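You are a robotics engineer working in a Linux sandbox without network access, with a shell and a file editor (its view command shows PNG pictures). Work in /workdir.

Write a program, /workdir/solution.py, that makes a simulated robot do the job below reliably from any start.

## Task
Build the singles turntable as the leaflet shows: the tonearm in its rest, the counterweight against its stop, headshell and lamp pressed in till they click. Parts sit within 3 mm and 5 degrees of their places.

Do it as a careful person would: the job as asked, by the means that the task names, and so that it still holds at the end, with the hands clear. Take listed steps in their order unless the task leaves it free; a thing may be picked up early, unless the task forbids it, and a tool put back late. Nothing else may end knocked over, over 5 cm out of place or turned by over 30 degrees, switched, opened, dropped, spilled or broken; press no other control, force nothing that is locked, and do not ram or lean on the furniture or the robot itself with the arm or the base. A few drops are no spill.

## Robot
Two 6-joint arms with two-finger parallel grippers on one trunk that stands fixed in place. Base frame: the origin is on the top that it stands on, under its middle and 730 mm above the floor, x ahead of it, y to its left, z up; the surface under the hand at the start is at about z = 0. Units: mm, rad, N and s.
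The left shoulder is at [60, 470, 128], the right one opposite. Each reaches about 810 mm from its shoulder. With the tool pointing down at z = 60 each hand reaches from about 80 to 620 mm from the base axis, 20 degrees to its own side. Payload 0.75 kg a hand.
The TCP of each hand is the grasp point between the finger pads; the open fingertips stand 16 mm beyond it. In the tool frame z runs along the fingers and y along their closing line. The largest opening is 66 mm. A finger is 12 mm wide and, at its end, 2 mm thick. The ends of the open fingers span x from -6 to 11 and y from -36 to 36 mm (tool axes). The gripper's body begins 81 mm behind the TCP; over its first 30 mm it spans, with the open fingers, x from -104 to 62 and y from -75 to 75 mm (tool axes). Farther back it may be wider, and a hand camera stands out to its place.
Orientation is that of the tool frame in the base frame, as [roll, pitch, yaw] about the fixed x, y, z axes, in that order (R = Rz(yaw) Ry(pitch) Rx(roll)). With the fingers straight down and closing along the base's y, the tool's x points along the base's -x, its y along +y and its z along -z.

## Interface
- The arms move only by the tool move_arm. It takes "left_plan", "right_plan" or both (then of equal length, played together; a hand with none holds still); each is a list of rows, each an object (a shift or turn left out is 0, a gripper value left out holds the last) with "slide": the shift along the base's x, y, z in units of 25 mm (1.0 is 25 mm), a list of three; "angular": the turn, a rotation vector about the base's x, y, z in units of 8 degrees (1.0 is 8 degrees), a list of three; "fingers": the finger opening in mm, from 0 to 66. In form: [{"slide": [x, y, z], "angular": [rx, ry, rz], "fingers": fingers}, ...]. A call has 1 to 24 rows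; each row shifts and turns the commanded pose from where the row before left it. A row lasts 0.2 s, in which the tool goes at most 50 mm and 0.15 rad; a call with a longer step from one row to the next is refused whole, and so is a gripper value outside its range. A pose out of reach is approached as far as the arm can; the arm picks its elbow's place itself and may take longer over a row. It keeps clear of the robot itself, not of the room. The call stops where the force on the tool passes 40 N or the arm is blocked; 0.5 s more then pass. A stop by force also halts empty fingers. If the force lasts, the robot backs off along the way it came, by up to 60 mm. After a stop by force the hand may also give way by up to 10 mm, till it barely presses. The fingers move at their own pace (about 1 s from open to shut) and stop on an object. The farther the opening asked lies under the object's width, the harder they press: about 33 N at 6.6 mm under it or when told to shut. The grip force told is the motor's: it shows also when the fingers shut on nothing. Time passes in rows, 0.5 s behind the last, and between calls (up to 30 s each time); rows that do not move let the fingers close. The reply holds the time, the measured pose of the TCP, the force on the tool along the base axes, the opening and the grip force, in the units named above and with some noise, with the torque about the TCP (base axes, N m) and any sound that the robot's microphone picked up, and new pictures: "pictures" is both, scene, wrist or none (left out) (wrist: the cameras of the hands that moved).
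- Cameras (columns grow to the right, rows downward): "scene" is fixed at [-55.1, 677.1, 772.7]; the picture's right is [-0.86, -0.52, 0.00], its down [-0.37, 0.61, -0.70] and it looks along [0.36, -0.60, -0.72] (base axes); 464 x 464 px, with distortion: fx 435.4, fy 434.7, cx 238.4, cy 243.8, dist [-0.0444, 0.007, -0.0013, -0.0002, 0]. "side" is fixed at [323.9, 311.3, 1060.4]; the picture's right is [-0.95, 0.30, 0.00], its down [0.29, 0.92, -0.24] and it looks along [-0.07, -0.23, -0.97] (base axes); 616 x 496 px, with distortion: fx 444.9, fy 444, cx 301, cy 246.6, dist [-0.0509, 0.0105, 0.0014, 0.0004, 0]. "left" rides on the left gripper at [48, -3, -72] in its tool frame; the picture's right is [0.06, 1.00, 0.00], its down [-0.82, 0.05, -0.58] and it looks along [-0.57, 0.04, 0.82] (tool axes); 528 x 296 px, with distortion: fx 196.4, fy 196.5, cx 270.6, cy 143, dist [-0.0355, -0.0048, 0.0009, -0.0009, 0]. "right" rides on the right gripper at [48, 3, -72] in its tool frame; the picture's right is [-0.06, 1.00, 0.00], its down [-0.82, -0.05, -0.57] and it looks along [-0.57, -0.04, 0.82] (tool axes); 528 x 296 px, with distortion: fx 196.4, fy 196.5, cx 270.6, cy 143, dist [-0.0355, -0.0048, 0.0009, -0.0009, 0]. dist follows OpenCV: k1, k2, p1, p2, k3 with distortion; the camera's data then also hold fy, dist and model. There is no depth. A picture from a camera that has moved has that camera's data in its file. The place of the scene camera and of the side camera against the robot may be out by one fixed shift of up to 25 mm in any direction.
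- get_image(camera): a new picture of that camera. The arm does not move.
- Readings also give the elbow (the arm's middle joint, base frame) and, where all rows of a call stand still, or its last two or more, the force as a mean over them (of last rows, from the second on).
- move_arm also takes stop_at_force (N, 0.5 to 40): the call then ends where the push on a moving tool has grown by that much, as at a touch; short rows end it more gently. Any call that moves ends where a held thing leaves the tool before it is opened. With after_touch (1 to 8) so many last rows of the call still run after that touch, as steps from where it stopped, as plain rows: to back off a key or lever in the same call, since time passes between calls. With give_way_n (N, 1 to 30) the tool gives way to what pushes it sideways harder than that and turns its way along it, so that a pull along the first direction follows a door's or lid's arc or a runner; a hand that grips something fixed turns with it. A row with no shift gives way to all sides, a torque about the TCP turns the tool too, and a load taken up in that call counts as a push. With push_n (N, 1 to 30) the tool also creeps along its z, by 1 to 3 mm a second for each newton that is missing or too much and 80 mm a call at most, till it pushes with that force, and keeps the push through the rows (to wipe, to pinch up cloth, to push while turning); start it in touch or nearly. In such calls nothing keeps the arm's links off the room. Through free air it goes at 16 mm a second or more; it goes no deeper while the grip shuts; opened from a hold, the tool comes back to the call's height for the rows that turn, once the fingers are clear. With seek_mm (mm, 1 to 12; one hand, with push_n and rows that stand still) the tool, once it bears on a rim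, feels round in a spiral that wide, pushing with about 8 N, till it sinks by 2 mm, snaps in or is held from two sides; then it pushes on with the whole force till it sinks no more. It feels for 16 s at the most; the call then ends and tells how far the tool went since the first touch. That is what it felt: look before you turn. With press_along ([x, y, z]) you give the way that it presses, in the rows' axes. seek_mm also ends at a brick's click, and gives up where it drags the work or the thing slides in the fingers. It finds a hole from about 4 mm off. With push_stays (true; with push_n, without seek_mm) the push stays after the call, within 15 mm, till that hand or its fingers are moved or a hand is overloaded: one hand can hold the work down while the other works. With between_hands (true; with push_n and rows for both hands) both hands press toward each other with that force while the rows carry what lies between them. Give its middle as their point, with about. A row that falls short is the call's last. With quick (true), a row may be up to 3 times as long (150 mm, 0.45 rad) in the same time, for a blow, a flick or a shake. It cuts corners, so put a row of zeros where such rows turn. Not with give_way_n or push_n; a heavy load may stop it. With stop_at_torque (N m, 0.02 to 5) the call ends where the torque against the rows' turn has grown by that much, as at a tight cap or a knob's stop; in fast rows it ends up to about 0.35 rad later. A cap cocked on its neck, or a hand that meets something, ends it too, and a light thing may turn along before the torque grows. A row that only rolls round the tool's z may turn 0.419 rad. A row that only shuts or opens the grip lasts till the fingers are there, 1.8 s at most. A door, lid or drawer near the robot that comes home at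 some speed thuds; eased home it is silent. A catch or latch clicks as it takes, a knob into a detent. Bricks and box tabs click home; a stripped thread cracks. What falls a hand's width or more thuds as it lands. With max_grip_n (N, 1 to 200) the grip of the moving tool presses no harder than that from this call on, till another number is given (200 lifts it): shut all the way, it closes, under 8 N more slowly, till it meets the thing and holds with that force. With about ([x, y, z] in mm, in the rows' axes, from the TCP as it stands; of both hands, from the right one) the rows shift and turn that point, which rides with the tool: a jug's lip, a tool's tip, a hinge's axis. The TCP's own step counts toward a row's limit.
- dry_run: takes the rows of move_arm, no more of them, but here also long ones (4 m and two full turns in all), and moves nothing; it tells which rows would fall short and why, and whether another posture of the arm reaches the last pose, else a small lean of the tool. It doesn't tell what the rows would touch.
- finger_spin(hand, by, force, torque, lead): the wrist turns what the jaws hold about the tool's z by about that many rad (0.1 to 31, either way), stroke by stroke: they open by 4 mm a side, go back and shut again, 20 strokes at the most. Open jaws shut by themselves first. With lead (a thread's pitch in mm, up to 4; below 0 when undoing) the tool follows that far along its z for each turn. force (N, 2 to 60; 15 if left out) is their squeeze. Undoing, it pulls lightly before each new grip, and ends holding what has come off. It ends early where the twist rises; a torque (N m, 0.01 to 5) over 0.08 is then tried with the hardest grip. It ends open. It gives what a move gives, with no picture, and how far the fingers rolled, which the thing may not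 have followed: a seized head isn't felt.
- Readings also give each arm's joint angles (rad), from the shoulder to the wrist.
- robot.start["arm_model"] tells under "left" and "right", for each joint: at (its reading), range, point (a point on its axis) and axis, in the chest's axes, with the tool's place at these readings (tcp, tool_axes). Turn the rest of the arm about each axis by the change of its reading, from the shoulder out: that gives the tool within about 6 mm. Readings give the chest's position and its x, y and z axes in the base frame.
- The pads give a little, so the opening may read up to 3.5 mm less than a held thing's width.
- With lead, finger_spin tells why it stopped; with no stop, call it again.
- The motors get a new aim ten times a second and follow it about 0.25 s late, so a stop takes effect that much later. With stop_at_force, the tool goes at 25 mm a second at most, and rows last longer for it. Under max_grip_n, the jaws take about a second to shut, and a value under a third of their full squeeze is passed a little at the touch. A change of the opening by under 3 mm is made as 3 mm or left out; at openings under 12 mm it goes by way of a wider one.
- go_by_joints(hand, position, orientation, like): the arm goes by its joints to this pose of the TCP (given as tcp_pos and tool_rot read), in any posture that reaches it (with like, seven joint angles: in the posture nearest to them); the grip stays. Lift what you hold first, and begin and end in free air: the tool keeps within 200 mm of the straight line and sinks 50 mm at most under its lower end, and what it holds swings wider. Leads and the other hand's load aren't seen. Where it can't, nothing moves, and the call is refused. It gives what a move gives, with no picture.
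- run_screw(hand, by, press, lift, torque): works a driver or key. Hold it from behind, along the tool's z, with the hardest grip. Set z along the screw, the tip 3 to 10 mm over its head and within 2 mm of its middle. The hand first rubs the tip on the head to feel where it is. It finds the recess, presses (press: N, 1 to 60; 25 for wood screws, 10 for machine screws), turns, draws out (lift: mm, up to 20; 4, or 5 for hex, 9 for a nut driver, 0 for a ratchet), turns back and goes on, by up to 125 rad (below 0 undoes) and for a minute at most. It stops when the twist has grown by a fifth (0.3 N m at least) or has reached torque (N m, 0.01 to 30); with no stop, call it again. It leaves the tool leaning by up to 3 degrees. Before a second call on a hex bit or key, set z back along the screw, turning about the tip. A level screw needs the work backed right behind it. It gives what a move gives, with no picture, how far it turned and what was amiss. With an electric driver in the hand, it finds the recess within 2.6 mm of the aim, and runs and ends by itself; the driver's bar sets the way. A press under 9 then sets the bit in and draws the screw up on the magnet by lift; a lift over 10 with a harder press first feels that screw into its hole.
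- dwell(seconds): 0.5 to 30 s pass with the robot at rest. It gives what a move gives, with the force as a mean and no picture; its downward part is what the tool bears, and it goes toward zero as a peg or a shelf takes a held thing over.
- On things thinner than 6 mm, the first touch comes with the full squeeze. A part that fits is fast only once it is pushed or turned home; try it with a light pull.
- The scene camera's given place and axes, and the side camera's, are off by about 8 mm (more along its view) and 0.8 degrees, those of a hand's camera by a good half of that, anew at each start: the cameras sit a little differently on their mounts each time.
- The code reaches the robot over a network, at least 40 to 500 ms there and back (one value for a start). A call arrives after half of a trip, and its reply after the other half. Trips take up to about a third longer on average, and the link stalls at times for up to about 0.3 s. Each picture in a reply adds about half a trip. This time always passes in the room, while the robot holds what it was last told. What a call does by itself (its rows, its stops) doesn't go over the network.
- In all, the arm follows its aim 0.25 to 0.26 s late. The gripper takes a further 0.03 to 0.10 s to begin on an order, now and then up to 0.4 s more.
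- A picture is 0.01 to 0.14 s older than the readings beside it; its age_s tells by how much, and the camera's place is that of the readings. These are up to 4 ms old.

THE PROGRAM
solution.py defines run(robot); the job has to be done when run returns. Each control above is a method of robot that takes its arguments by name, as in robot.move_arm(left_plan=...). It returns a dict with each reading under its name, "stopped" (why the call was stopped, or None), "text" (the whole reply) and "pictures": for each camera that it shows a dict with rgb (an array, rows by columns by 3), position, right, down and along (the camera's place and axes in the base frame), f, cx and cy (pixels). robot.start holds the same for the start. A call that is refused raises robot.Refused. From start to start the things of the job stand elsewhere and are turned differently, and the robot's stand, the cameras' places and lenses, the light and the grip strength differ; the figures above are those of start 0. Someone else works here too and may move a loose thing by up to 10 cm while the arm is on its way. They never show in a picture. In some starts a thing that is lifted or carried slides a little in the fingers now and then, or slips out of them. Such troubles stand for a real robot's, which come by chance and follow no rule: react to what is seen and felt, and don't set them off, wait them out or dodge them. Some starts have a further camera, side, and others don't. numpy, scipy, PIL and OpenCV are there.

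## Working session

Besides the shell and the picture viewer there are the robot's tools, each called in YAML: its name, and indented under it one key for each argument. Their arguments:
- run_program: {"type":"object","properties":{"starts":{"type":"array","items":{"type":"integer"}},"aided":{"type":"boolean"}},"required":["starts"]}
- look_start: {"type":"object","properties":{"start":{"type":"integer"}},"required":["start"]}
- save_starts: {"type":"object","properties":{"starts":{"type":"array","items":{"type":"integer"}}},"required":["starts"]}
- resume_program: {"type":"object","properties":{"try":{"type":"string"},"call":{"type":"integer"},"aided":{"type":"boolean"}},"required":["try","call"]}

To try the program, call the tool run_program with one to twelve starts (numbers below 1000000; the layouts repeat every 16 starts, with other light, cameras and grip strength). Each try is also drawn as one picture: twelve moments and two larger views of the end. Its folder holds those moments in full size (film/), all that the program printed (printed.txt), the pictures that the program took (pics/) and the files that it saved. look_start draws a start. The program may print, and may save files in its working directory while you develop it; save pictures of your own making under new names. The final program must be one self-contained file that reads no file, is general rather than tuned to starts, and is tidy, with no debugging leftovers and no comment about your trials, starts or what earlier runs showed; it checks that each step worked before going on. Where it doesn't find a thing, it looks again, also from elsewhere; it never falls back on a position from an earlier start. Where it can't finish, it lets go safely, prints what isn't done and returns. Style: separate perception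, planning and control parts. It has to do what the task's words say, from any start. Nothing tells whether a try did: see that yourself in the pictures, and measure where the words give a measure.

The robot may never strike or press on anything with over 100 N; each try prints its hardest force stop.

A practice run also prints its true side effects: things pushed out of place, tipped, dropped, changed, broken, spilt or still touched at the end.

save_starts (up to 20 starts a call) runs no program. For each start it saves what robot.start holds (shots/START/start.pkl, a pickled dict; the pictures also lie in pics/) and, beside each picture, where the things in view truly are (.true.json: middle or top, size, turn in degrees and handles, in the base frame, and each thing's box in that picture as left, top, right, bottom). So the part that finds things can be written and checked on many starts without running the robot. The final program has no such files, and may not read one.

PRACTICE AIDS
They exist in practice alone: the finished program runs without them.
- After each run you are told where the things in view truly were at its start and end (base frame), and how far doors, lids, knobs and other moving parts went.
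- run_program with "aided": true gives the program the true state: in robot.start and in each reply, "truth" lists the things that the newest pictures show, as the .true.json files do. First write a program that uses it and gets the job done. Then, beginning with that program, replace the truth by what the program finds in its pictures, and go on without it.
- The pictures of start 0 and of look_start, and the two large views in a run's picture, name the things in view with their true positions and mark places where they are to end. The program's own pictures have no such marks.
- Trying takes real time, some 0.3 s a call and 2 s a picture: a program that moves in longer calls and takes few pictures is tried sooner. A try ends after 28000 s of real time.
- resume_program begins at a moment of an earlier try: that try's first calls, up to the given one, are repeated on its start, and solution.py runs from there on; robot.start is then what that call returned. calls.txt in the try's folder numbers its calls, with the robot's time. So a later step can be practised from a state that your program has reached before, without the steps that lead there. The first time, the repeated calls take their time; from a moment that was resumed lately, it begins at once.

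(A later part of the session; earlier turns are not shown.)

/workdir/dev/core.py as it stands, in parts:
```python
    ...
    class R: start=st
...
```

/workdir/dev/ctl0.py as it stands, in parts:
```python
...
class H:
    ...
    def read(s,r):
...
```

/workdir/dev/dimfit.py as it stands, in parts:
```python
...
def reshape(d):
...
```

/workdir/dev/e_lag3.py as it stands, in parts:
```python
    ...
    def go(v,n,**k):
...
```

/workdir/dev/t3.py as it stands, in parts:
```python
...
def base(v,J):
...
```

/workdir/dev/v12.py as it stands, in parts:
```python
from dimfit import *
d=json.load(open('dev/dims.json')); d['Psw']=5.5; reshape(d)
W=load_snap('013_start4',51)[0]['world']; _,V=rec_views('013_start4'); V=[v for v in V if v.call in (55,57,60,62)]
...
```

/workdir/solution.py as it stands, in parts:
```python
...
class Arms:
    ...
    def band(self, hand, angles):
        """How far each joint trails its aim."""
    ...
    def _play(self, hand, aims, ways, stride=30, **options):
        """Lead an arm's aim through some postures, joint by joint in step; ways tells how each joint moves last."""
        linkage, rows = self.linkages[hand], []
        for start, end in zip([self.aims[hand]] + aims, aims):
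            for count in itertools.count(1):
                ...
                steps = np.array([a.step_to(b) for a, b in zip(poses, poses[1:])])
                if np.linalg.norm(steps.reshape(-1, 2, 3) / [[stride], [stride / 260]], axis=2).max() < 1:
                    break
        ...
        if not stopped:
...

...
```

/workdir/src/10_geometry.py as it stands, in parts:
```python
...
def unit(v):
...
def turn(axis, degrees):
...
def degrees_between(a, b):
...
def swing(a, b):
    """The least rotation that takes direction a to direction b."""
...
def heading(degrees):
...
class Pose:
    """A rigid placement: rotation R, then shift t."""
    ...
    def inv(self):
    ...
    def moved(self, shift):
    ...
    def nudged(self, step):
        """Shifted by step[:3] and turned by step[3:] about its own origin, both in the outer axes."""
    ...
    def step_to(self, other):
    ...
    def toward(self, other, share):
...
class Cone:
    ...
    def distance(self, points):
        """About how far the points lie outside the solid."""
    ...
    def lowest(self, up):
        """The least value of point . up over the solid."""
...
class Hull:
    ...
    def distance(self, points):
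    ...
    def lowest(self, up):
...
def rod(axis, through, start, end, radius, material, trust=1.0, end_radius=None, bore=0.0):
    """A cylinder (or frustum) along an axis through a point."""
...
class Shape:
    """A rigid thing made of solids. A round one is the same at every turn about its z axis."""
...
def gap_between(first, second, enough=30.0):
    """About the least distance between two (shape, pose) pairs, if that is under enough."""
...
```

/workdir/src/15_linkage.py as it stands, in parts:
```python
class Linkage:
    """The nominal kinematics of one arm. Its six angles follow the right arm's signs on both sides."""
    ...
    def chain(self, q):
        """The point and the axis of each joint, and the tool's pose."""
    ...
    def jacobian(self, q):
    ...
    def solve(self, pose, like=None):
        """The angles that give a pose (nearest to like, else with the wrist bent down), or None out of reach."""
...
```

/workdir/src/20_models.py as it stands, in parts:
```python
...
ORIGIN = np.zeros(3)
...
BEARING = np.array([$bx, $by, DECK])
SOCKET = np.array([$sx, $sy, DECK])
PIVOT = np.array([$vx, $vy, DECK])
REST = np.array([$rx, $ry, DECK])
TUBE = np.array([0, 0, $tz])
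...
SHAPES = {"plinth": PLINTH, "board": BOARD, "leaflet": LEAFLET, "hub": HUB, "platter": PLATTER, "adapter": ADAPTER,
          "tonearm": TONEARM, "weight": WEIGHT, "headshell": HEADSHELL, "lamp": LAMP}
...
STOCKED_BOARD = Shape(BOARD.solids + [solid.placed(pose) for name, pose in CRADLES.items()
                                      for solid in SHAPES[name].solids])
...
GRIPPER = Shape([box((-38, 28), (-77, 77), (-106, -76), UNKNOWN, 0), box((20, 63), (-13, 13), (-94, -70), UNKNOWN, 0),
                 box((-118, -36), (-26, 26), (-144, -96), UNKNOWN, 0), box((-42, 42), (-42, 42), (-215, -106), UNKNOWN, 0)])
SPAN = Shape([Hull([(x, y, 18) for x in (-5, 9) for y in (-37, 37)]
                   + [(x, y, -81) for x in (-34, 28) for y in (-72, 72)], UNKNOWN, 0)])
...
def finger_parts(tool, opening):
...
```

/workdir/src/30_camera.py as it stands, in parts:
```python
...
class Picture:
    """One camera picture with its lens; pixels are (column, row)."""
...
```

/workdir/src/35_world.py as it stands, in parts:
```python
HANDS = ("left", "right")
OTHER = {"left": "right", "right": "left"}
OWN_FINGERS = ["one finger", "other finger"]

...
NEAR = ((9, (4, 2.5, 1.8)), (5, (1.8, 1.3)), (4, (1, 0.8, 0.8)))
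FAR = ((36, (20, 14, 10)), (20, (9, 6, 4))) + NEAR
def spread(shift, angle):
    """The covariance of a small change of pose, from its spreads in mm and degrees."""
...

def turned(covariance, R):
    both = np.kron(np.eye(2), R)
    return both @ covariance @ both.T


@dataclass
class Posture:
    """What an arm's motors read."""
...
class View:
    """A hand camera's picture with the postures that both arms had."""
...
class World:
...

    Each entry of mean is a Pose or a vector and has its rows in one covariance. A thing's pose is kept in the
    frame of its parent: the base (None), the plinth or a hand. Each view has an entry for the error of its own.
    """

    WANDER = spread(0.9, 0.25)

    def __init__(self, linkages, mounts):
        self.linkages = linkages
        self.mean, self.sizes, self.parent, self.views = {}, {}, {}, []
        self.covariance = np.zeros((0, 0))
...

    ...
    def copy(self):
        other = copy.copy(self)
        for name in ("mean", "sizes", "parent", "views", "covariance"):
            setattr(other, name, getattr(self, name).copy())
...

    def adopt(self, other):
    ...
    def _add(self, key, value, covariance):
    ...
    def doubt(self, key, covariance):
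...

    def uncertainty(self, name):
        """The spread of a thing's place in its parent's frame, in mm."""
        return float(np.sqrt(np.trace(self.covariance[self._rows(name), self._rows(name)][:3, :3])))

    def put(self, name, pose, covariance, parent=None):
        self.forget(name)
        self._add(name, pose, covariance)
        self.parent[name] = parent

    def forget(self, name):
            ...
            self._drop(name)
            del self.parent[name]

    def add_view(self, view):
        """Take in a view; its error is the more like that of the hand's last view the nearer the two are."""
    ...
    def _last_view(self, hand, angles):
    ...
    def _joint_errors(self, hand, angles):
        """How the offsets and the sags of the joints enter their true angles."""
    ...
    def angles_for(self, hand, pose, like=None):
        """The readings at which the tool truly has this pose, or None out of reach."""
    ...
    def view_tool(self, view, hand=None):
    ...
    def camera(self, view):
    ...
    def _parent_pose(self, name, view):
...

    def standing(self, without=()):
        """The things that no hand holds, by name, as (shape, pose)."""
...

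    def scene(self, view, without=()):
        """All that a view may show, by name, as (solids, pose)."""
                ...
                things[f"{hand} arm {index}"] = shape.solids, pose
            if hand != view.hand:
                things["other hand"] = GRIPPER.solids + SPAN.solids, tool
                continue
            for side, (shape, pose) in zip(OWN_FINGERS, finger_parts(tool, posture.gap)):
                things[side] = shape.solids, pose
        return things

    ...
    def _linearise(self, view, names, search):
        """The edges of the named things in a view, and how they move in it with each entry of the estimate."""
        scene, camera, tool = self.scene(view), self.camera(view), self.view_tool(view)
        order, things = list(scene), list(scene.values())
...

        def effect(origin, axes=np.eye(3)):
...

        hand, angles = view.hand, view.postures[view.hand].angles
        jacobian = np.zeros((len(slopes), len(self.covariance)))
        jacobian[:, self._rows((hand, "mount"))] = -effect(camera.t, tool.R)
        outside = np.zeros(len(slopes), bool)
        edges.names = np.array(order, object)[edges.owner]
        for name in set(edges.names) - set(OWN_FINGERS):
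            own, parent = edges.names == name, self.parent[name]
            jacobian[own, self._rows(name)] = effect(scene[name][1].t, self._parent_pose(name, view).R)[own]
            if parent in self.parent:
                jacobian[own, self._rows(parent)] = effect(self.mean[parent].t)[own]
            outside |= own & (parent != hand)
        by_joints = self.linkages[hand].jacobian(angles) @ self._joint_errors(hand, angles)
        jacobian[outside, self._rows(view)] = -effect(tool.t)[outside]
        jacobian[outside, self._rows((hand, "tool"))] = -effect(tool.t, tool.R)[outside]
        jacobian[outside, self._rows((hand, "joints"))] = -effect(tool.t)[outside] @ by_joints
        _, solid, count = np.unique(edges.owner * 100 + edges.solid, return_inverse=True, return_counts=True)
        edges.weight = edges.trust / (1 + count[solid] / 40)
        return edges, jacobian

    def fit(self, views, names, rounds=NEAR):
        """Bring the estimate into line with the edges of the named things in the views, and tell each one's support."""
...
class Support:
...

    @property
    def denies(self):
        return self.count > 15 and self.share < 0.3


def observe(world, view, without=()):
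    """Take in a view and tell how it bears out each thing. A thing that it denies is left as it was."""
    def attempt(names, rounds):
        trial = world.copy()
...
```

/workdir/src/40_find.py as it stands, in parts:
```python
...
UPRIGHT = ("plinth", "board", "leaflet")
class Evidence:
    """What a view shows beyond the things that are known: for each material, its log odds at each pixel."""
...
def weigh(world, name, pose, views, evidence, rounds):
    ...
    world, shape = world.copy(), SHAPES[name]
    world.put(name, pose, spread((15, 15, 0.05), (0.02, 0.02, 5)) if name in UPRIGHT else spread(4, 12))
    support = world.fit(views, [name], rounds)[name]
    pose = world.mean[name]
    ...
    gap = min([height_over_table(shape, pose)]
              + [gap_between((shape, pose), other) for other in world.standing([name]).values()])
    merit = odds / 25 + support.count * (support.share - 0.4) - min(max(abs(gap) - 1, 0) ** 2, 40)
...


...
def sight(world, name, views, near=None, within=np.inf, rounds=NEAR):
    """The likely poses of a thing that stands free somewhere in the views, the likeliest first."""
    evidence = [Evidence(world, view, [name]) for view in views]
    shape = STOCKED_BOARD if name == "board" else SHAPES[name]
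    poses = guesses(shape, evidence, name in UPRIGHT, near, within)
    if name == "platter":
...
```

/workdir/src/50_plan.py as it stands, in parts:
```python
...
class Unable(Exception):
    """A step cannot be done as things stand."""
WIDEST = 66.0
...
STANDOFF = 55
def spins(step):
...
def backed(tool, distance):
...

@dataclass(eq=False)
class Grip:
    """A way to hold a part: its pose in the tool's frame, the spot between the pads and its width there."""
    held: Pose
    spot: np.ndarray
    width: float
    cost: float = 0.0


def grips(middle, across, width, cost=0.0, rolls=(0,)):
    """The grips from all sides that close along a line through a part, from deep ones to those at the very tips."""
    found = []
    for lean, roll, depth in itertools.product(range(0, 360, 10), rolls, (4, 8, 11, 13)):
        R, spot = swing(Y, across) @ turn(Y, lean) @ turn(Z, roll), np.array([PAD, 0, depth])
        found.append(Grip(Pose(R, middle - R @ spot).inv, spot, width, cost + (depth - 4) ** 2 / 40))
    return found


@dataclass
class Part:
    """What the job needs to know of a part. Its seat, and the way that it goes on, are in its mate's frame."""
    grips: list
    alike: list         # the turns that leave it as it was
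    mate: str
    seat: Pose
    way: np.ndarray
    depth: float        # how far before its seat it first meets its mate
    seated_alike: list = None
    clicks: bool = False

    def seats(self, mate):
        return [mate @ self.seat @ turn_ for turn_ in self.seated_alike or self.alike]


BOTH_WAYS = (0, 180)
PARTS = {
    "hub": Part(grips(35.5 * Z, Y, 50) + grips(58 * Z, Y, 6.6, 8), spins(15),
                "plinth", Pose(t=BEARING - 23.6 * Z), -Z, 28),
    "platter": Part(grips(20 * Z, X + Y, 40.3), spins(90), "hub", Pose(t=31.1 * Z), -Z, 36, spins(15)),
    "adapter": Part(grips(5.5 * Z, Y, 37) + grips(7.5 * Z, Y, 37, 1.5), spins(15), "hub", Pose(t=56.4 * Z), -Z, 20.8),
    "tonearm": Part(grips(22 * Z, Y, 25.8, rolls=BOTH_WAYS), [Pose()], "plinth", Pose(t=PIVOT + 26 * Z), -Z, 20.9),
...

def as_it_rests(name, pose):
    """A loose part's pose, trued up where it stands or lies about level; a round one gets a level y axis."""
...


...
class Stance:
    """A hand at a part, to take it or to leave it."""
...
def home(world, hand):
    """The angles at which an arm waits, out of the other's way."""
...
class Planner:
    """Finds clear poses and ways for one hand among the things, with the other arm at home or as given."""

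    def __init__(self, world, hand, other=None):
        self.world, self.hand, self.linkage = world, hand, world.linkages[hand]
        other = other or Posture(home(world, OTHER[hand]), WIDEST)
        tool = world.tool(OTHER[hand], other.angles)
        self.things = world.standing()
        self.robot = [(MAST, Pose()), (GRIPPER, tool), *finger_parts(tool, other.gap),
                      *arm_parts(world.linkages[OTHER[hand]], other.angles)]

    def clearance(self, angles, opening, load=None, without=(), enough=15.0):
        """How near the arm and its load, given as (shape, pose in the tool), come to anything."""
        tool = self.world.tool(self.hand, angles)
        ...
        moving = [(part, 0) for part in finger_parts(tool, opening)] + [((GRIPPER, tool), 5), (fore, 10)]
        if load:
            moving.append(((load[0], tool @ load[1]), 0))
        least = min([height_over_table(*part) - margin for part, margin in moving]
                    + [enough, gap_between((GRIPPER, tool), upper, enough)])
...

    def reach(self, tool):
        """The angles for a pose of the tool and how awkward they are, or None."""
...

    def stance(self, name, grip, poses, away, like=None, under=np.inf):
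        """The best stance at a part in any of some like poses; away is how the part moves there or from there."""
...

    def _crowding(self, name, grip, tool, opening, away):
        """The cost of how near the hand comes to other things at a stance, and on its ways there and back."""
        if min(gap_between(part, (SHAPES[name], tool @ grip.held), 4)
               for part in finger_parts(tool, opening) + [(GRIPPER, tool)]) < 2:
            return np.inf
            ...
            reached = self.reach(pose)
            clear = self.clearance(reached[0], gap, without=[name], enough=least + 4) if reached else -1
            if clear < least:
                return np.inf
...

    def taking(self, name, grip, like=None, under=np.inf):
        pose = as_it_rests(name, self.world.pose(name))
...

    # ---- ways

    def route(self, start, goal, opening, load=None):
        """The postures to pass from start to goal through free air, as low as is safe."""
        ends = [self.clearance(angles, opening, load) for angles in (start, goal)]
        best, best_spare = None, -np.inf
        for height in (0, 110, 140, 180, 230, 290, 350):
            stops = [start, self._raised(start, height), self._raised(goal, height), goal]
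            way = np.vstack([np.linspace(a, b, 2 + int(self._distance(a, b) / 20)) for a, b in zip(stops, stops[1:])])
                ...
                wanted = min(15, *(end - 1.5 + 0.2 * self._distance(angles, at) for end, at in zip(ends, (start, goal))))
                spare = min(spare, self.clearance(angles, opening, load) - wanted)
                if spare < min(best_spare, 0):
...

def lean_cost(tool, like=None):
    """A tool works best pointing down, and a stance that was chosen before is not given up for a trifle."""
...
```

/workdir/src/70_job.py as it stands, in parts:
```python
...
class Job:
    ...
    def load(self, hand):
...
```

View /workdir/pics/m.png

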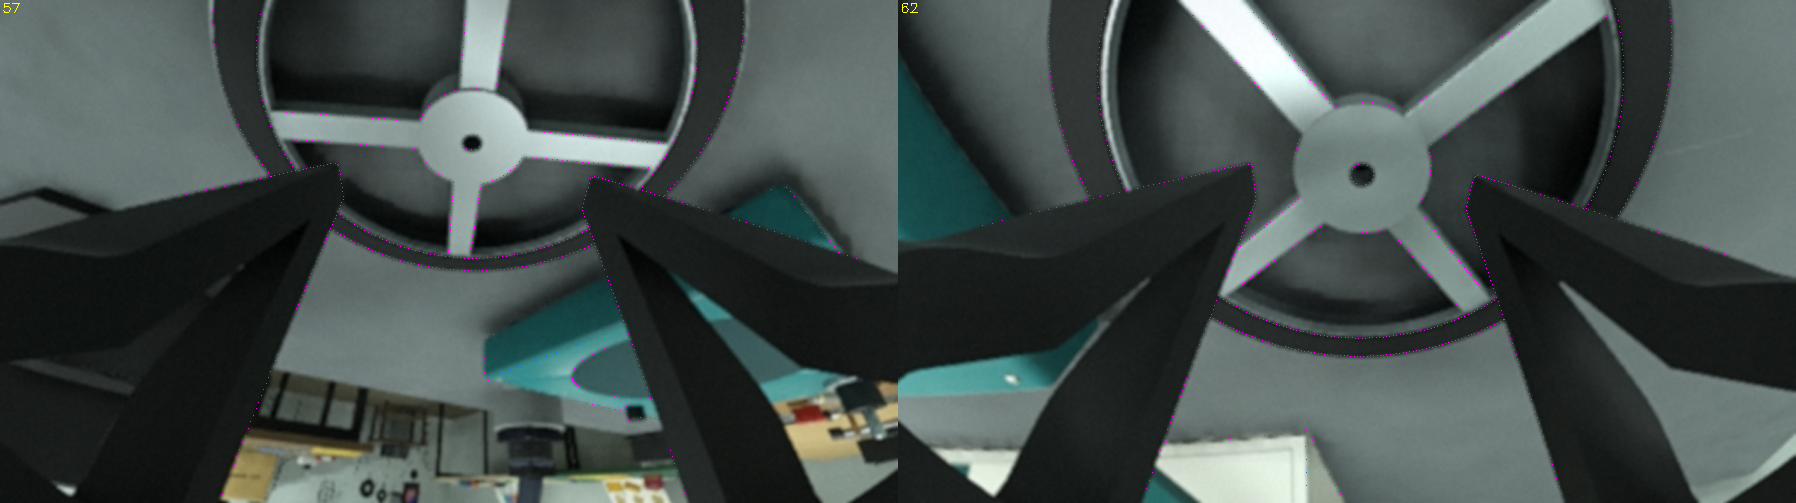

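```bash
cd /workdir; python - <<'EOF'
import json
d=json.load(open('dev/dims.json')); d.update(Psw=5.85,Psz1=24.0,Psz0=16.0); json.dump(d,open('dev/dims.json','w'))
p='src/35_world.py'; s=open(p).read()
def rep(a,b):
    global s
    assert s.count(a)==1,(s.count(a),a); s=s.replace(a,b)
rep('OWN_FINGERS = ["one finger", "other finger"]','FINGER_NAMES = {hand: [f"{hand} finger {index}" for index in (0, 1)] for hand in HANDS}')
rep('''def turned(covariance, R):
    both = np.kron(np.eye(2), R)
    return both @ covariance @ both.T


''','''# How a thing may shift unseen: one that lies anyhow, one that can only slide on the table, and one in the fingers.
TUMBLING = spread(4, 12)
SLIDING = spread((6, 6, 0.02), (0.01, 0.01, 3))
SLIPPING = spread((4, 0.4, 4), (3, 10, 3))


''')
rep('''frame of its parent: the base (None), the plinth or a hand. Each view has an entry for the error of its own.
''','''frame of its parent: the base (None), the plinth or a hand. Each view has an entry for the error of its own.
    A thing's slack is the covariance of a shift that it may undergo unseen.
''')
rep("self.mean, self.sizes, self.parent, self.views = {}, {}, {}, []","self.mean, self.sizes, self.parent, self.slack, self.views = {}, {}, {}, {}, []")
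rep('("mean", "sizes", "parent", "views", "covariance")','("mean", "sizes", "parent", "slack", "views", "covariance")')
rep('''    def uncertainty(self, name):
        """The spread of a thing's place in its parent's frame, in mm."""
        return float(np.sqrt(np.trace(self.covariance[self._rows(name), self._rows(name)][:3, :3])))

    def put(self, name, pose, covariance, parent=None):
        self.forget(name)
        self._add(name, pose, covariance)
        self.parent[name] = parent
''','''    def loosen(self, name, share=1.0):
        self.doubt(name, share ** 2 * self.slack[name])

    def put(self, name, pose, slack, parent=None, share=1.0):
        """Set a thing anew, doubted by a share of its slack."""
        self.forget(name)
        self._add(name, pose, share ** 2 * slack)
        self.parent[name], self.slack[name] = parent, slack
''')
rep("            del self.parent[name]\n","            del self.parent[name], self.slack[name]\n")
rep('''    def standing(self, without=()):''','''    def children(self, parent):
        return [name for name in self.parent if self.parent[name] == parent]

    def standing(self, without=()):''')
rep('''            if hand != view.hand:
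                things["other hand"] = GRIPPER.solids + SPAN.solids, tool
                continue
            for side, (shape, pose) in zip(OWN_FINGERS, finger_parts(tool, posture.gap)):
                things[side] = shape.solids, pose
''','''            if hand != view.hand:
                things["other hand"] = GRIPPER.solids + ([] if self.children(hand) else SPAN.solids), tool
            if hand == view.hand or self.children(hand):
                for name, (shape, pose) in zip(FINGER_NAMES[hand], finger_parts(tool, posture.gap)):
                    things[name] = shape.solids, pose
''')
a=s.index("        hand, angles = view.hand, view.postures[view.hand].angles\n        jacobian = np.zeros"); b=s.index("        _, solid, count = np.unique")
s=s[:a]+'''        jacobian = np.zeros((len(slopes), len(self.covariance)))
        jacobian[:, self._rows((view.hand, "mount"))] = -effect(camera.t, self.view_tool(view).R)
        edges.names = np.array(order, object)[edges.owner]
        for name in set(edges.names) & set(self.parent):
            own, parent = edges.names == name, self.parent[name]
            jacobian[own, self._rows(name)] = effect(scene[name][1].t, self._parent_pose(name, view).R)[own]
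            if parent in self.parent:
                jacobian[own, self._rows(parent)] = effect(self.mean[parent].t)[own]
        for hand, posture in view.postures.items():
            carried = np.isin(edges.names, FINGER_NAMES[hand] + self.children(hand))[:, None] - 1.0 * (hand == view.hand)
            tool = self.view_tool(view, hand)
            last, share = (view, 1.0) if hand == view.hand else self._last_view(hand, posture.angles)
            by_joints = self.linkages[hand].jacobian(posture.angles) @ self._joint_errors(hand, posture.angles)
            jacobian[:, self._rows((hand, "tool"))] = carried * effect(tool.t, tool.R)
            jacobian[:, self._rows((hand, "joints"))] = carried * effect(tool.t) @ by_joints
            if last:
                jacobian[:, self._rows(last)] = carried * effect(tool.t) * share
'''+s[b:]
rep("scene, camera, tool = self.scene(view), self.camera(view), self.view_tool(view)","scene, camera = self.scene(view), self.camera(view)")
a=s.index("    @property\n    def denies")
s=s[:a]+'''    @property
    def weak(self):
        return self.count > 15 and self.share < 0.6

    @property
    def denies(self):
        return self.count > 15 and self.share < 0.3
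'''
open(p,'w').write(s)

p='src/40_find.py'; s=open(p).read()
rep('''    world.put(name, pose, spread((15, 15, 0.05), (0.02, 0.02, 5)) if name in UPRIGHT else spread(4, 12))
''','''    if name in UPRIGHT:
        world.put(name, pose, SLIDING, share=2.5)
    else:
        world.put(name, pose, TUMBLING)
''')
rep('''[gap_between((shape, pose), other) for other in world.standing([name]).values()])''','''[gap_between((shape, pose), other) for other in world.standing([name] + world.children(name)).values()])''')
rep('''    evidence = [Evidence(world, view, [name]) for view in views]
    shape = STOCKED_BOARD if name == "board" else SHAPES[name]
''','''    evidence = [Evidence(world, view, [name] + world.children(name)) for view in views]
    shape = STOCKED_BOARD if name == "board" and name not in world.parent else SHAPES[name]
''')
s+='''

def match(world, view, names):
    """A copy of the world fitted to a view, with each thing's support and the rounds that served best."""
    def attempt(rounds):
        trial = world.copy()
        support = trial.fit([view], names + sum(FINGER_NAMES.values(), []), rounds)
        return sum(each.share * each.count for each in support.values()), trial, support

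    best = attempt(NEAR)
    if best[0] < 0.6 * sum(each.count for each in best[2].values()):
        wide = attempt(FAR[1:])
        best = wide if wide[0] > 1.05 * best[0] else best
    return best[1:]


def track(world, view, name, support):
    """A pose of a thing, within its slack, that the view bears out clearly better than the known one; or None."""
    spreads = np.sqrt(np.diag(world.slack[name]))
    wide = spreads * np.repeat([1, SHAPES[name].reach], 3) > 3
    best, least = None, max(support.share + 0.12, 0.5)
    for step in [np.zeros(6), *(1.5 * sign * row for row in np.diag(spreads)[wide] for sign in (-1, 1))]:
        trial = world.copy()
        trial.loosen(name)
        trial.mean[name] = trial.mean[name].nudged(step)
        found = trial.fit([view], [name] + world.children(name), FAR[1:])[name]
        if found.share > least and found.count > 0.7 * support.count:
            best, least = trial.mean[name], found.share
        if best and least > 0.7:
            break
    if not best and support.denies and world.parent[name] is None:
        found = sight(world, name, [view], world.pose(name)(SHAPES[name].centre), 140, FAR[1:])
        if found[0].sound and found[0].support.count > 30 and not found[0].support.weak:
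            best = found[0].world.mean[name]
    return best


def observe(world, view, without=()):
    """Take in a view, follow things that have shifted, and tell each thing's support. A denied one stays as it was."""
    world.add_view(view)
    names = [name for name in world.parent if name not in without]
    fitted, support = match(world, view, names)
    for name in sorted(names, key=lambda name: -support[name].count):
        pose = support[name].weak and track(fitted, view, name, support[name])
        if pose:
            world.mean[name] = pose
            world.loosen(name)
            fitted, support = match(world, view, names)
    if any(support[name].denies for name in names):
        fitted = match(world, view, [name for name in names if not support[name].denies])[0]
    world.adopt(fitted)
    return support
'''
s=s.replace('"""A copy of the world fitted to a view, with each thing\'s support and the rounds that served best."""','"""A copy of the world that is fitted to the named things and the fingers in a view, and each one\'s support."""')
open(p,'w').write(s)
EOF
cat > src/60_control.py <<'EOF'
# ======================================================================================
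# Control
# ======================================================================================

class Arms:
    """Both arms. Their joints are soft and stick, so each joint is aimed ahead of where it is to go."""

    # How far each joint trails its aim: at least, and per mm of the hand's lever about it.
    SAG = np.array([[0, 6.8, 0, 0, 0, 0], [0, -0.061, -0.025, -0.05, -0.05, 0]]) / 1000
    FRICTION = np.array([[3, 6.4, 8.5, 3, 4.6, 2.6], [0, 0.026, 0, 0, 0, 0]]) / 1000

    def __init__(self, robot):
        self.robot, start = robot, robot.start
        chest = Pose(np.transpose(start["chest axes"]), start["chest position"])
        self.linkages = {hand: Linkage(start["arm_model"][hand], chest) for hand in HANDS}
        self.clicks, self.aims, self.ways = 0, {}, {}
        self.learnt = {hand: np.zeros((3, 6)) for hand in HANDS}
        self._read(start)
        self.mounts = {hand: self.told[hand].inv @ Picture(start["pictures"][hand]).told for hand in HANDS}
        for hand in HANDS:
            self.relax(hand)

    def _read(self, reply):
        self.reply, self.postures, self.told = reply, {}, {}
        self.clicks += any(sound in str(reply.get("heard")) for sound in ("snap", "click"))
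        for hand, linkage in self.linkages.items():
            self.told[hand] = Pose(Rotation.from_euler("xyz", reply[f"{hand}_tool_rot"]).as_matrix(),
                                   reply[f"{hand}_tcp_pos"])
            rough = linkage.angles(reply[f"{hand}_joint angles"])
            fine = linkage.solve(self.told[hand], rough)
            angles = fine if fine is not None and np.abs(fine - rough).max() < 0.05 else rough
            self.postures[hand] = Posture(angles, reply[f"{hand}_finger_gap"])

    def angles(self, hand):
        return self.postures[hand].angles

    def gap(self, hand):
        return self.postures[hand].gap

    def view(self, hand):
        return View(hand, Picture(self.robot.get_image(camera=hand)["pictures"][hand]), self.postures)

    def _lead(self, hand, angles, ways):
        """How far ahead each joint is aimed when it moves the given way: 1, -1, or 0 for rest."""
        points, axes, tool = self.linkages[hand].chain(angles)
        lever = np.cross(tool(-110 * Z) - points, axes)[:, 2]
        friction = self.FRICTION[0] + self.FRICTION[1] * np.abs(lever)
        return self.SAG[0] + self.SAG[1] * lever + ways * friction + self.learnt[hand][ways, range(6)]

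    def relax(self, hand):
        """Aim an arm so that it rests where it is. This ends any push and makes its aim known again."""
        self.ways[hand] = np.zeros(6, int)
        self.aims[hand] = self.angles(hand) + self._lead(hand, self.angles(hand), self.ways[hand])
        pose = self.linkages[hand].pose(self.aims[hand])
        try:
            self._read(self.robot.go_by_joints(hand=hand, position=pose.t.tolist(),
                                               orientation=Rotation.from_matrix(pose.R).as_euler("xyz").tolist(),
                                               like=list(self.reply[f"{hand}_joint angles"])))
        except self.robot.Refused:
            self.aims[hand] = self.angles(hand)

    def _play(self, hand, rows, **options):
        """Play rows, and tell why they stopped early, if they did."""
        for first in range(0, len(rows), 24):
            try:
                self._read(self.robot.move_arm(**{f"{hand}_plan": rows[first:first + 24]}, **options))
                stopped = self.reply["stopped"]
            except self.robot.Refused as refusal:
                stopped = str(refusal)
            if stopped:
                self.relax(hand)
                return stopped
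        return None

    def _rows(self, hand, start, end, stride, eased=False):
        """Rows that take the aim from one posture to another, joint by joint in step."""
        for count in itertools.count(1):
            shares = np.r_[:count, count - np.array([0.5, 0.2, 0] if eased else [0])] / count
            poses = [self.linkages[hand].pose(start + share * (end - start)) for share in shares]
            steps = np.array([a.step_to(b) for a, b in zip(poses, poses[1:])])
            if np.linalg.norm(steps.reshape(-1, 2, 3) / [[stride], [stride / 260]], axis=2).max() < 1 - eased / 2 * (count == 1):
                return [{"slide": (step[:3] / 25).tolist(), "angular": (np.degrees(step[3:]) / 8).tolist()}
                        for step in steps]

    def follow(self, hand, stops, stride, learn=False):
        """Pass through some postures by so many mm a row, and tell why the arm stopped early, if it did.

        Before a joint turns round, its aim crosses the friction band. With learn, the final miss corrects later aims.
        """
        last, ways, aim, rows = self.angles(hand), self.ways[hand], self.aims[hand], []
        for index, stop in enumerate(stops):
            onward = np.where(np.abs(stop - last) > 0.0015, np.sign(stop - last), ways).astype(int)
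            if (onward != ways).any():
                ready = aim + 0.85 * (self._lead(hand, last, onward) - self._lead(hand, last, ways))
                rows += self._rows(hand, aim, ready, 20)
                aim = ready
            end = stop + self._lead(hand, stop, onward)
            rows += self._rows(hand, aim, end, stride, index == len(stops) - 1)
            last, ways, aim = stop, onward, end
        self.aims[hand], self.ways[hand] = aim, ways
        stopped = self._play(hand, rows)
        if learn and not stopped:
            self.learnt[hand][ways, range(6)] += 0.6 * np.clip(last - self.angles(hand), -0.008, 0.008)
        elif stride > 25:
            self.learnt[hand] *= 0.5
        return stopped

    def fingers(self, hand, opening):
        self._play(hand, [{"fingers": float(opening)}, {}])

    def press(self, hand, way, force, reach):
        """Creep along a way, for about so many mm at most, till the tool pushes with the force."""
        if not self._play(hand, [{}] * min(7 + int(reach / 3), 24), push_n=force, press_along=way.tolist()):
            self.relax(hand)

    def seek(self, hand, way, force):
        """Feel round for a hole, and press into it."""
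        if not self._play(hand, [{}], push_n=force, press_along=way.tolist(), seek_mm=4):
            self.relax(hand)


class Motion:
    """Moves the hands among the things, in the coordinates of the estimate."""

    BRISK, STEADY, SLOW = 30, 12, 4     # mm a row

    def __init__(self, arms, world):
        self.arms, self.world = arms, world
        self.grips, self.lost = {}, {}

    def tool(self, hand):
        return self.world.tool(hand, self.arms.angles(hand))

    def pose(self, name):
        """Where a thing is now, held or not."""
        parent = self.world.parent[name]
        return self.tool(parent) @ self.world.mean[name] if parent in HANDS else self.world.pose(name)

    def planner(self, hand):
        return Planner(self.world, hand, self.arms.postures[OTHER[hand]])

    def check_load(self, hand):
        """Give up on a held part if the fingers have shut behind it."""
        for name in self.world.children(hand):
            if self.arms.gap(hand) < self.grips[hand].least:
                self.lost[name] = self.pose(name)(SHAPES[name].centre)
                self.world.forget(name)
                raise Unable(f"the {name} has slipped out of the fingers")

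    def _follow(self, hand, stops, stride, learn=False):
        stopped = self.arms.follow(hand, stops, stride, learn)
        if stopped and self.world.children(hand):
            self.arms.fingers(hand, 0)
        self.check_load(hand)
        if stopped:
            raise Unable(f"the {hand} arm was stopped on its way ({stopped})")

    def travel(self, hand, goal):
        """Take an arm through free air to a posture; an idle other arm first goes home."""
        if not self.world.children(OTHER[hand]):
            self.go_home(OTHER[hand])
        self._travel(hand, goal)

    def go_home(self, hand):
        if np.abs(self.arms.angles(hand) - home(self.world, hand)).max() > 0.1:
            self._travel(hand, home(self.world, hand))

    def _travel(self, hand, goal):
        if goal is None:
            raise Unable("a pose is out of reach")
        self._follow(hand, self.planner(hand).route(self.arms.angles(hand), goal, self.arms.gap(hand)), self.BRISK)
        if np.abs(self.arms.angles(hand) - goal).max() > 0.08:
            raise Unable(f"the {hand} arm has not got to where it was sent")

    def _line(self, hand, start, end):
        """The postures along a straight line, without the first."""
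        count = 1 + int(np.linalg.norm(end.t - start.t) / 18)
        stops = [self.world.angles_for(hand, start.toward(end, (step + 1) / count), self.arms.angles(hand))
                 for step in range(count)]
        if any(stop is None for stop in stops):
            raise Unable("a pose is out of reach")
        return stops

    def slide(self, hand, tool, stride=STEADY):
        """Move a hand in a straight line."""
        self._follow(hand, self._line(hand, self.tool(hand), tool), stride)

    def move(self, hand, tool):
        """Move a hand straight to a pose that is near, and else by a planned way."""
        step = self.tool(hand).step_to(tool)
        if np.linalg.norm(step[:3]) < STANDOFF and np.linalg.norm(step[3:]) < 0.15:
            self.slide(hand, tool)
        else:
            self.travel(hand, self.world.angles_for(hand, tool))

    def home_in(self, hand, tool, way, points, tolerance):
        """Bring a hand slowly along a way to a pose, again and again till some points of it miss by little."""
        before, counted = tool.moved(-7 * way), np.eye(3) - 0.5 * np.outer(way, way)
        for attempt in range(5):
            self._follow(hand, self._line(hand, self.tool(hand), before) + self._line(hand, before, tool), self.SLOW, True)
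            miss = np.linalg.norm((self.tool(hand)(points) - tool(points)) @ counted, axis=1).max()
            if miss < tolerance * (1 + attempt / 4):
                break
        return miss
EOF
```

```text
(no output)
```

```bash
cd /workdir; python - <<'EOF'
def rep(a,b):
    global s
    assert s.count(a)==1,(s.count(a),a); s=s.replace(a,b)
p='src/60_control.py'; s=open(p).read()
rep(".max() < 1 - eased / 2 * (count == 1):",".max() < 1:")
open(p,'w').write(s)

p='src/50_plan.py'; s=open(p).read()
rep('''    cost: float = 0.0


def grips''','''    cost: float = 0.0

    @property
    def least(self):
        """The least opening that the fingers can read while they hold the part."""
        return max(self.width - 6, 2)

    @property
    def pads(self):
        return self.spot + np.outer((-0.5, 0.5), self.width * Y)

    def holding(self, held):
        return Grip(held, self.spot, self.width, self.cost)


def grips''')
a=s.index("@dataclass\nclass Part:"); b=s.index("def as_it_rests")
s=s[:a]+'''@dataclass
class Misfit:
    """How a part lies against its seat: mm across the way that it goes on, mm short along it, and degrees of tilt."""
    aside: float
    short: float
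    tilt: float

    @property
    def none(self):
        return self.aside < 2.5 and abs(self.short) < 2 and self.tilt < 4


@dataclass
class Part:
    """What the job needs to know of a part. Its seat, and the way that it goes on, are in its mate's frame."""
    grips: list
    alike: list         # the turns that leave it as it was
    mate: str
    seat: Pose
    way: np.ndarray
    depth: float        # how far before its seat it first meets its mate
    guides: tuple       # the points of it that have to be in line with its mate
    forces: tuple       # the pushes that are tried on it in turn, once it has entered
    clicks: bool = False
    spins: bool = False

    def seats(self, mate):
        return [mate @ self.seat @ turn_ for turn_ in (spins(15) if self.spins else self.alike)]

    def nearest_seat(self, mate, pose):
        return min(self.seats(mate), key=lambda seat: np.linalg.norm(seat.R - pose.R))

    def misfit(self, mate, pose):
        seat, way = self.nearest_seat(mate, pose), mate.R @ self.way
        off = seat(self.guides) - pose(self.guides)
        return Misfit(np.linalg.norm(off - np.outer(off @ way, way), axis=1).max(), (off @ way).mean(),
                      degrees_between(seat.R[:, 2], pose.R[:, 2]))

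    def has_entered(self, misfit):
        return misfit.aside < 4 and misfit.short < self.depth - 4 and misfit.tilt < 12

    @property
    def slack(self):
        """How it may shift on its mate."""
        return spread(0.8 + 3.2 * np.abs(self.way), (1.2, 1.2, 20 if self.spins else 1.2))


BOTH_WAYS = (0, 180)
PARTS = {
    "hub": Part(grips(35.5 * Z, Y, 50) + grips(58 * Z, Y, 6.6, 8), spins(15),
                "plinth", Pose(t=BEARING - 23.6 * Z), -Z, 28, (ORIGIN, 30 * Z), (9,)),
    "platter": Part(grips(20 * Z, X + Y, 40.3), spins(90),
                    "hub", Pose(t=31.1 * Z), -Z, 36, (10 * Z, 30 * Z), (9,), spins=True),
    "adapter": Part(grips(5.5 * Z, Y, 37) + grips(7.5 * Z, Y, 37, 1.5), spins(15),
                    "hub", Pose(t=56.4 * Z), -Z, 20.8, (ORIGIN, 15 * Z), (9,)),
    "tonearm": Part(grips(22 * Z, Y, 25.8, rolls=BOTH_WAYS), [Pose()],
                    "plinth", Pose(t=PIVOT + 26 * Z), -Z, 20.9, (ORIGIN, TUBE + REST - PIVOT), (9,)),
    "weight": Part(grips(ORIGIN, Y, 31.5), spins(15) + [spin @ Pose(turn(X, 180)) for spin in spins(15)],
                   "tonearm", Pose(turn(Y, 90), TUBE + 30 * X), -X, 29.1, (-10 * Z, 10 * Z), (6, 10)),
    "headshell": Part(grips(np.array([-28, 0, -3]), Y, 18, rolls=BOTH_WAYS), [Pose()],
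                      "tonearm", Pose(t=TUBE - 120.8 * X), X, 10.4, (5 * X, -15 * X), (12, 20, 30), clicks=True),
    "lamp": Part(sum((grips(height * Z, Y, 14, abs(height - 26) / 10) for height in (17, 21, 26, 31, 37)), []), spins(15),
                 "plinth", Pose(t=SOCKET + 0.7 * Z), -Z, 11.4, (ORIGIN, 20 * Z), (12, 20, 30), clicks=True)}


'''+s[b:]
rep('''        self.things = world.standing()
''','''        self.things = world.standing()
        self.things.update({name: (SHAPES[name], tool @ world.mean[name]) for name in world.children(OTHER[hand])})
        self.load = [(SHAPES[name], world.mean[name]) for name in world.children(hand)]
''')
rep('''    def clearance(self, angles, opening, load=None, without=(), enough=15.0):
        """How near the arm and its load, given as (shape, pose in the tool), come to anything."""''','''    def clearance(self, angles, opening, load=(), without=(), enough=15.0):
        """How near the arm and its load, a list of (shape, pose in the tool), come to anything."""''')
rep('''        if load:
            moving.append(((load[0], tool @ load[1]), 0))
''','''        moving += [((shape, tool @ held), 0) for shape, held in load]
''')
rep('''    def __init__(self, world, hand, other=None):
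        self.world, self.hand, self.linkage = world, hand, world.linkages[hand]
''','''    def __init__(self, world, hand, other=None, leeway=0.0):
        self.world, self.hand, self.linkage, self.leeway = world, hand, world.linkages[hand], leeway
''')
rep('''               for part in finger_parts(tool, opening) + [(GRIPPER, tool)]) < 2:''','''               for part in finger_parts(tool, opening) + [(GRIPPER, tool)]) < 2 - self.leeway:''')
rep('''if reached else -1
            if clear < least:''','''if reached else -9
            if clear < least - self.leeway:''')
a=s.index("    def stance(self, name"); b=s.index("    def _crowding")
s=s[:a]+'''    def stance(self, name, grip, poses, away, under=np.inf):
        """The best stance at a part in any of some like poses; away is how the part moves there or from there."""
        options = []
        for tool in (pose @ grip.held.inv for pose in poses):
            reached = lean_cost(tool) < under and self.reach(tool)
            if reached:
                options.append((lean_cost(tool) + reached[1], tool))
        best = None
        for (cost, tool), (spare, extra) in itertools.product(sorted(options, key=lambda pair: pair[0]), ((18, 0), (9, 1.5))):
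            opening = min(grip.width + spare, WIDEST)
            if cost + extra < under:
                cost += extra + self._crowding(name, grip, tool, opening, away)
                if cost < under:
                    best, under = Stance(self.hand, grip, tool, opening, cost), cost
        return best

'''+s[b:]
a=s.index("    def taking(self"); b=s.index("    # ---- ways")
s=s[:a]+'''    def taking(self, name, grip, under=np.inf):
        pose = as_it_rests(name, self.world.pose(name))
        return self.stance(name, grip, [pose @ turn_ for turn_ in PARTS[name].alike], 45 * Z, under)

    def leaving(self, name, grip, under=np.inf):
        part, mate = PARTS[name], self.world.pose(PARTS[name].mate)
        return self.stance(name, grip, part.seats(mate), -(part.depth + 15) * mate.R @ part.way, under)

    def parking(self, name, grip):
        """A stance that lays a held part on a free spot of the table."""
        shape = SHAPES[name]
        spots = [self.linkage.base.t * [1, 1, 0] + radius * heading(compass)
                 for radius in (330, 260, 400, 470) for compass in (0, 20, -20, 40, -40, 60, -60)]
        sides = [turn(Z, compass) @ swing(side, Z) for side in (Z, -Z, X, -X, Y, -Y) for compass in range(0, 360, 45)]
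        for spot in spots:
            around = Shape([rod(Z, spot, 0, 60, shape.reach + 45, UNKNOWN)]), Pose()
            if all(gap_between(around, thing) > 0 for thing in self.things.values()):
                poses = [Pose(R, spot - R @ shape.centre * [1, 1, 0] - shape.lowest(R[2]) * Z) for R in sides]
                stance = self.stance(name, grip, poses, 45 * Z)
                if stance:
                    return stance
        return None

'''+s[b:]
rep('''    def route(self, start, goal, opening, load=None):
        """The postures to pass from start to goal through free air, as low as is safe."""
        ends = [self.clearance(angles, opening, load) for angles in (start, goal)]
        best, best_spare = None, -np.inf
        for height in (0, 110, 140, 180, 230, 290, 350):
''','''    def route(self, start, goal, opening):
        """The postures to pass from start to goal through free air, as low as is safe."""
        ends = [self.clearance(angles, opening, self.load) for angles in (start, goal)]
        far = np.linalg.norm(self.linkage.pose(start).t - self.linkage.pose(goal).t) > 100
        best, best_spare = None, -np.inf
        for height in (0, 110, 140, 180, 230, 290, 350)[far:]:
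''')
rep("spare = min(spare, self.clearance(angles, opening, load) - wanted)","spare = min(spare, self.clearance(angles, opening, self.load) - wanted)")
s=s.replace("far = np.linalg.norm(self.linkage.pose(start).t - self.linkage.pose(goal).t) > 100","far = bool(np.linalg.norm(self.linkage.pose(start).t - self.linkage.pose(goal).t) > 100)")
a=s.index("def lean_cost")
s=s[:a]+'''def lean_cost(tool):
    """A tool works best pointing down."""
    lean = np.degrees(np.arccos(np.clip(-tool.R[2, 2], -1, 1)))
    return (lean / 22) ** 2 + (max(lean - 50, 0) / 8) ** 2 if lean < 80 else np.inf


def least_lean_cost(grip, poses):
    return min(lean_cost(pose @ grip.held.inv) for pose in poses)


def nearest_tool(poses, held, like):
    """The tool's pose for that one of a part's like poses which needs the least turn from an earlier choice."""
    return min((pose @ held.inv for pose in poses), key=lambda tool: np.linalg.norm(tool.R - like.R))


@dataclass
class Handover:
    """The stances of two hands that meet in mid-air, and the cost of that and of seating the part after it."""
    giving: Stance
    taking: Stance
    cost: float


class Relay:
    """Plans how the other hand takes a part over from a giver: for a grip that seats it, or else for any grip."""

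    COST = 12

    def __init__(self, world, name, giver, to_seat=True):
        self.world, self.name, self.giver, self.to_seat = world, name, giver, to_seat
        self.planner, self.leavings = Planner(world, OTHER[giver]), {}
        part = PARTS[name]
        seats = part.seats(world.pose(part.mate))
        bounds = [(grip.cost + (least_lean_cost(grip, seats) if to_seat else 0), grip) for grip in part.grips]
        self.options = [(bound, grip, grip.holding(grip.held @ turn_)) for bound, grip in bounds if bound < 8
                        for turn_ in part.alike[::2 if len(part.alike) > 4 else 1]]
        self.axes = np.array([turned.held.R[2] for _, _, turned in self.options]).reshape(-1, 3)
        self.probes = np.array([turned.held.inv(self._edges(turned.width)) for _, _, turned in self.options])

    @staticmethod
    def _edges(width):
        """Points along the edges of the open and the shut fingers."""
        return np.vstack([pose(shape.solids[0].corners[:4] * (1 - share) + shape.solids[0].corners[4:] * share)
                          for opening in (width, width + 12) for shape, pose in finger_parts(Pose(), opening)
                          for share in (0, 0.15, 0.35)])

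    def plan(self, grip, under):
        """The best handover from a grip, if it costs under so much."""
        facing = np.flatnonzero(self.axes @ grip.held.R[2] < 0.25)
        if not len(facing):
            return None
        probes = grip.held(self.probes[facing])
        gaps = np.min([shape.distance(pose.inv(probes.reshape(-1, 3))).reshape(len(facing), -1).min(1)
                       for shape, pose in finger_parts(Pose(), grip.width)], 0)
        bounds = np.array([self.options[index][0] for index in facing]) + self.COST + self._tightness(gaps)
        best, tries = None, 0
        for bound, index in sorted(zip(bounds, facing)):
            if bound >= under or tries > (3 if best else 12):
                break
            _, second, turned = self.options[index]
            cost = self.COST + second.cost + self._tightness(self._gap(grip, turned))
            cost += self._leaving(second) if cost < under and self.to_seat else 0
            if cost < under:
                tries += 1
                meeting = self._meeting(grip, turned, under - cost)
                if meeting:
                    best = Handover(*meeting, cost + meeting[0].cost)
                    under = best.cost - 0.5
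        return best

    @staticmethod
    def _tightness(gap):
        return np.where(gap < 2.5, np.inf, 5 * (1 - (np.minimum(gap, 9) - 2.5) / 6.5) ** 2)

    def _leaving(self, grip):
        if grip not in self.leavings:
            stance = self.planner.leaving(self.name, grip, 20)
            self.leavings[grip] = stance.cost if stance else np.inf
        return self.leavings[grip]

    def _gap(self, first, second):
        """How near the two hands come to each other, as the one closes in and the other lets go."""
        def hand(grip, spare, back):
            tool = backed(grip.held.inv, back)
            return [(part, 0) for part in finger_parts(tool, min(grip.width + spare, WIDEST))] + [((GRIPPER, tool), 5)]

        if min(gap_between(part, (SHAPES[self.name], Pose()), 4) for part, _ in hand(second, 12, 0)) < 2:
            return 0.0
        least = 9.0
        for one, other in (((0, 0), (12, 0)), ((0, 0), (0, 0)), ((12, 0), (0, 0)), ((0, 0), (12, 15)), ((12, 15), (0, 0))):
            for (a, margin), (b, more) in itertools.product(hand(first, *one), hand(second, *other)):
                if least > 2.5:
                    least = min(least, gap_between(a, b, least + margin + more) - margin - more)
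        return least

    def _meeting(self, first, second, under):
        """The stances of the giver and the taker at the handiest place to meet, or None."""
        giver, taker = Planner(self.world, self.giver), self.planner
        across = unit(first.held.R[2] - second.held.R[2])
        onward = unit(taker.linkage.base.t - giver.linkage.base.t)
        options = []
        for roll, yaw, x, z in itertools.product(range(0, 360, 30), (-25, 0, 25), (250, 340), (200, 280)):
            pose = Pose(turn(Z, yaw) @ turn(onward, roll) @ swing(across, onward), (x, 0, z))
            tools = [pose @ grip.held.inv for grip in (first, second)]
            reached = [max(tool.R[2, 2] for tool in tools) < 0.2 and each.reach(tool)
                       for each, tool in zip((giver, taker), tools)]
            if all(reached):
                options.append((0.3 * (reached[0][1] + reached[1][1]) + (z - 200) / 200, tools, reached[0][0]))
        for cost, tools, angles in sorted(options, key=lambda option: option[0])[:8]:
            near = Planner(self.world, taker.hand, Posture(angles, first.width))
            ways = [taker.reach(backed(tools[1], back)) for back in (STANDOFF, 22, 0)]
            if (cost < under and all(ways) and giver.reach(backed(tools[0], STANDOFF))
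                    and giver.clearance(angles, first.width, [(SHAPES[self.name], first.held)], [self.name]) >= 15
                    and all(near.clearance(way[0], second.width, (), [self.name], 3) >= 2 for way in ways)):
                return [Stance(each.hand, grip, tool, min(grip.width + 12, WIDEST), cost)
                        for each, grip, tool in zip((giver, taker), (first, second), tools)]
        return None


def choose_grip(world, name):
    """The best stance to take a part, with a view to seating it with that hand or with the other; or None."""
    part = PARTS[name]
    loose = [as_it_rests(name, world.pose(name)) @ turn_ for turn_ in part.alike]
    seats = part.seats(world.pose(part.mate))
    planners = [Planner(world, hand) for hand in HANDS]
    bounds = [(grip.cost + least_lean_cost(grip, loose), least_lean_cost(grip, seats), grip) for grip in part.grips]
    best, under = None, 30.0
    for (first, last, grip), planner in itertools.product(sorted(bounds, key=lambda each: each[0] + each[1]), planners):
        take = first + last < under and planner.taking(name, grip, under - grip.cost - last)
        leave = take and planner.leaving(name, grip, under - grip.cost - take.cost)
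        if leave:
            best, under = take, grip.cost + take.cost + leave.cost - 0.3
    if under < Relay.COST + 3:
        return best
    relays, fallback, found = {hand: Relay(world, name, hand) for hand in HANDS}, None, 0
    for (first, _, grip), planner in itertools.product(sorted(bounds, key=lambda each: each[0]), planners):
        take = found < 3 and first + Relay.COST < under and planner.taking(name, grip, under - Relay.COST - grip.cost)
        handover = take and relays[planner.hand].plan(grip, under - grip.cost - take.cost)
        if take and not (fallback and fallback.cost <= take.cost):
            fallback = take
        if handover:
            best, under, found = take, grip.cost + take.cost + handover.cost - 1, found + 1
    return best or fallback
'''
open(p,'w').write(s)
EOF
cat dev/p1.py
```

```text
exec(open('dev/core.py').read())
for s in map(int,sys.argv[1:]):
    W,V=load_views(f'008_start{s}',s); G,_=pickle.load(open(f'dev/gt/008_start{s}.pkl','rb'))
    for n in G.parent: W.put(n,G.pose(n),spread(1,1))
    for n,p in PARTS.items():
        t0=time.time(); st=choose_grip(W,n)
        if st:
            P=Planner(W,st.hand); lv=P.leaving(n,st.grip)
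            print(s,n,'%.1fs'%(time.time()-t0),st.hand,'depth',st.grip.spot[2],'w',st.grip.width,'take lean %.0f c%.1f op%.0f'%(degrees_between(st.tool.R[:,2],-Z),st.cost,st.opening),'leave lean %.0f c%.1f op%.0f'%(degrees_between(lv.tool.R[:,2],-Z),lv.cost,lv.opening))
        else: print(s,n,'%.1fs'%(time.time()-t0),'NONE')
        W.put(n,W.pose(p.mate)@p.seat,spread(1,1))
```

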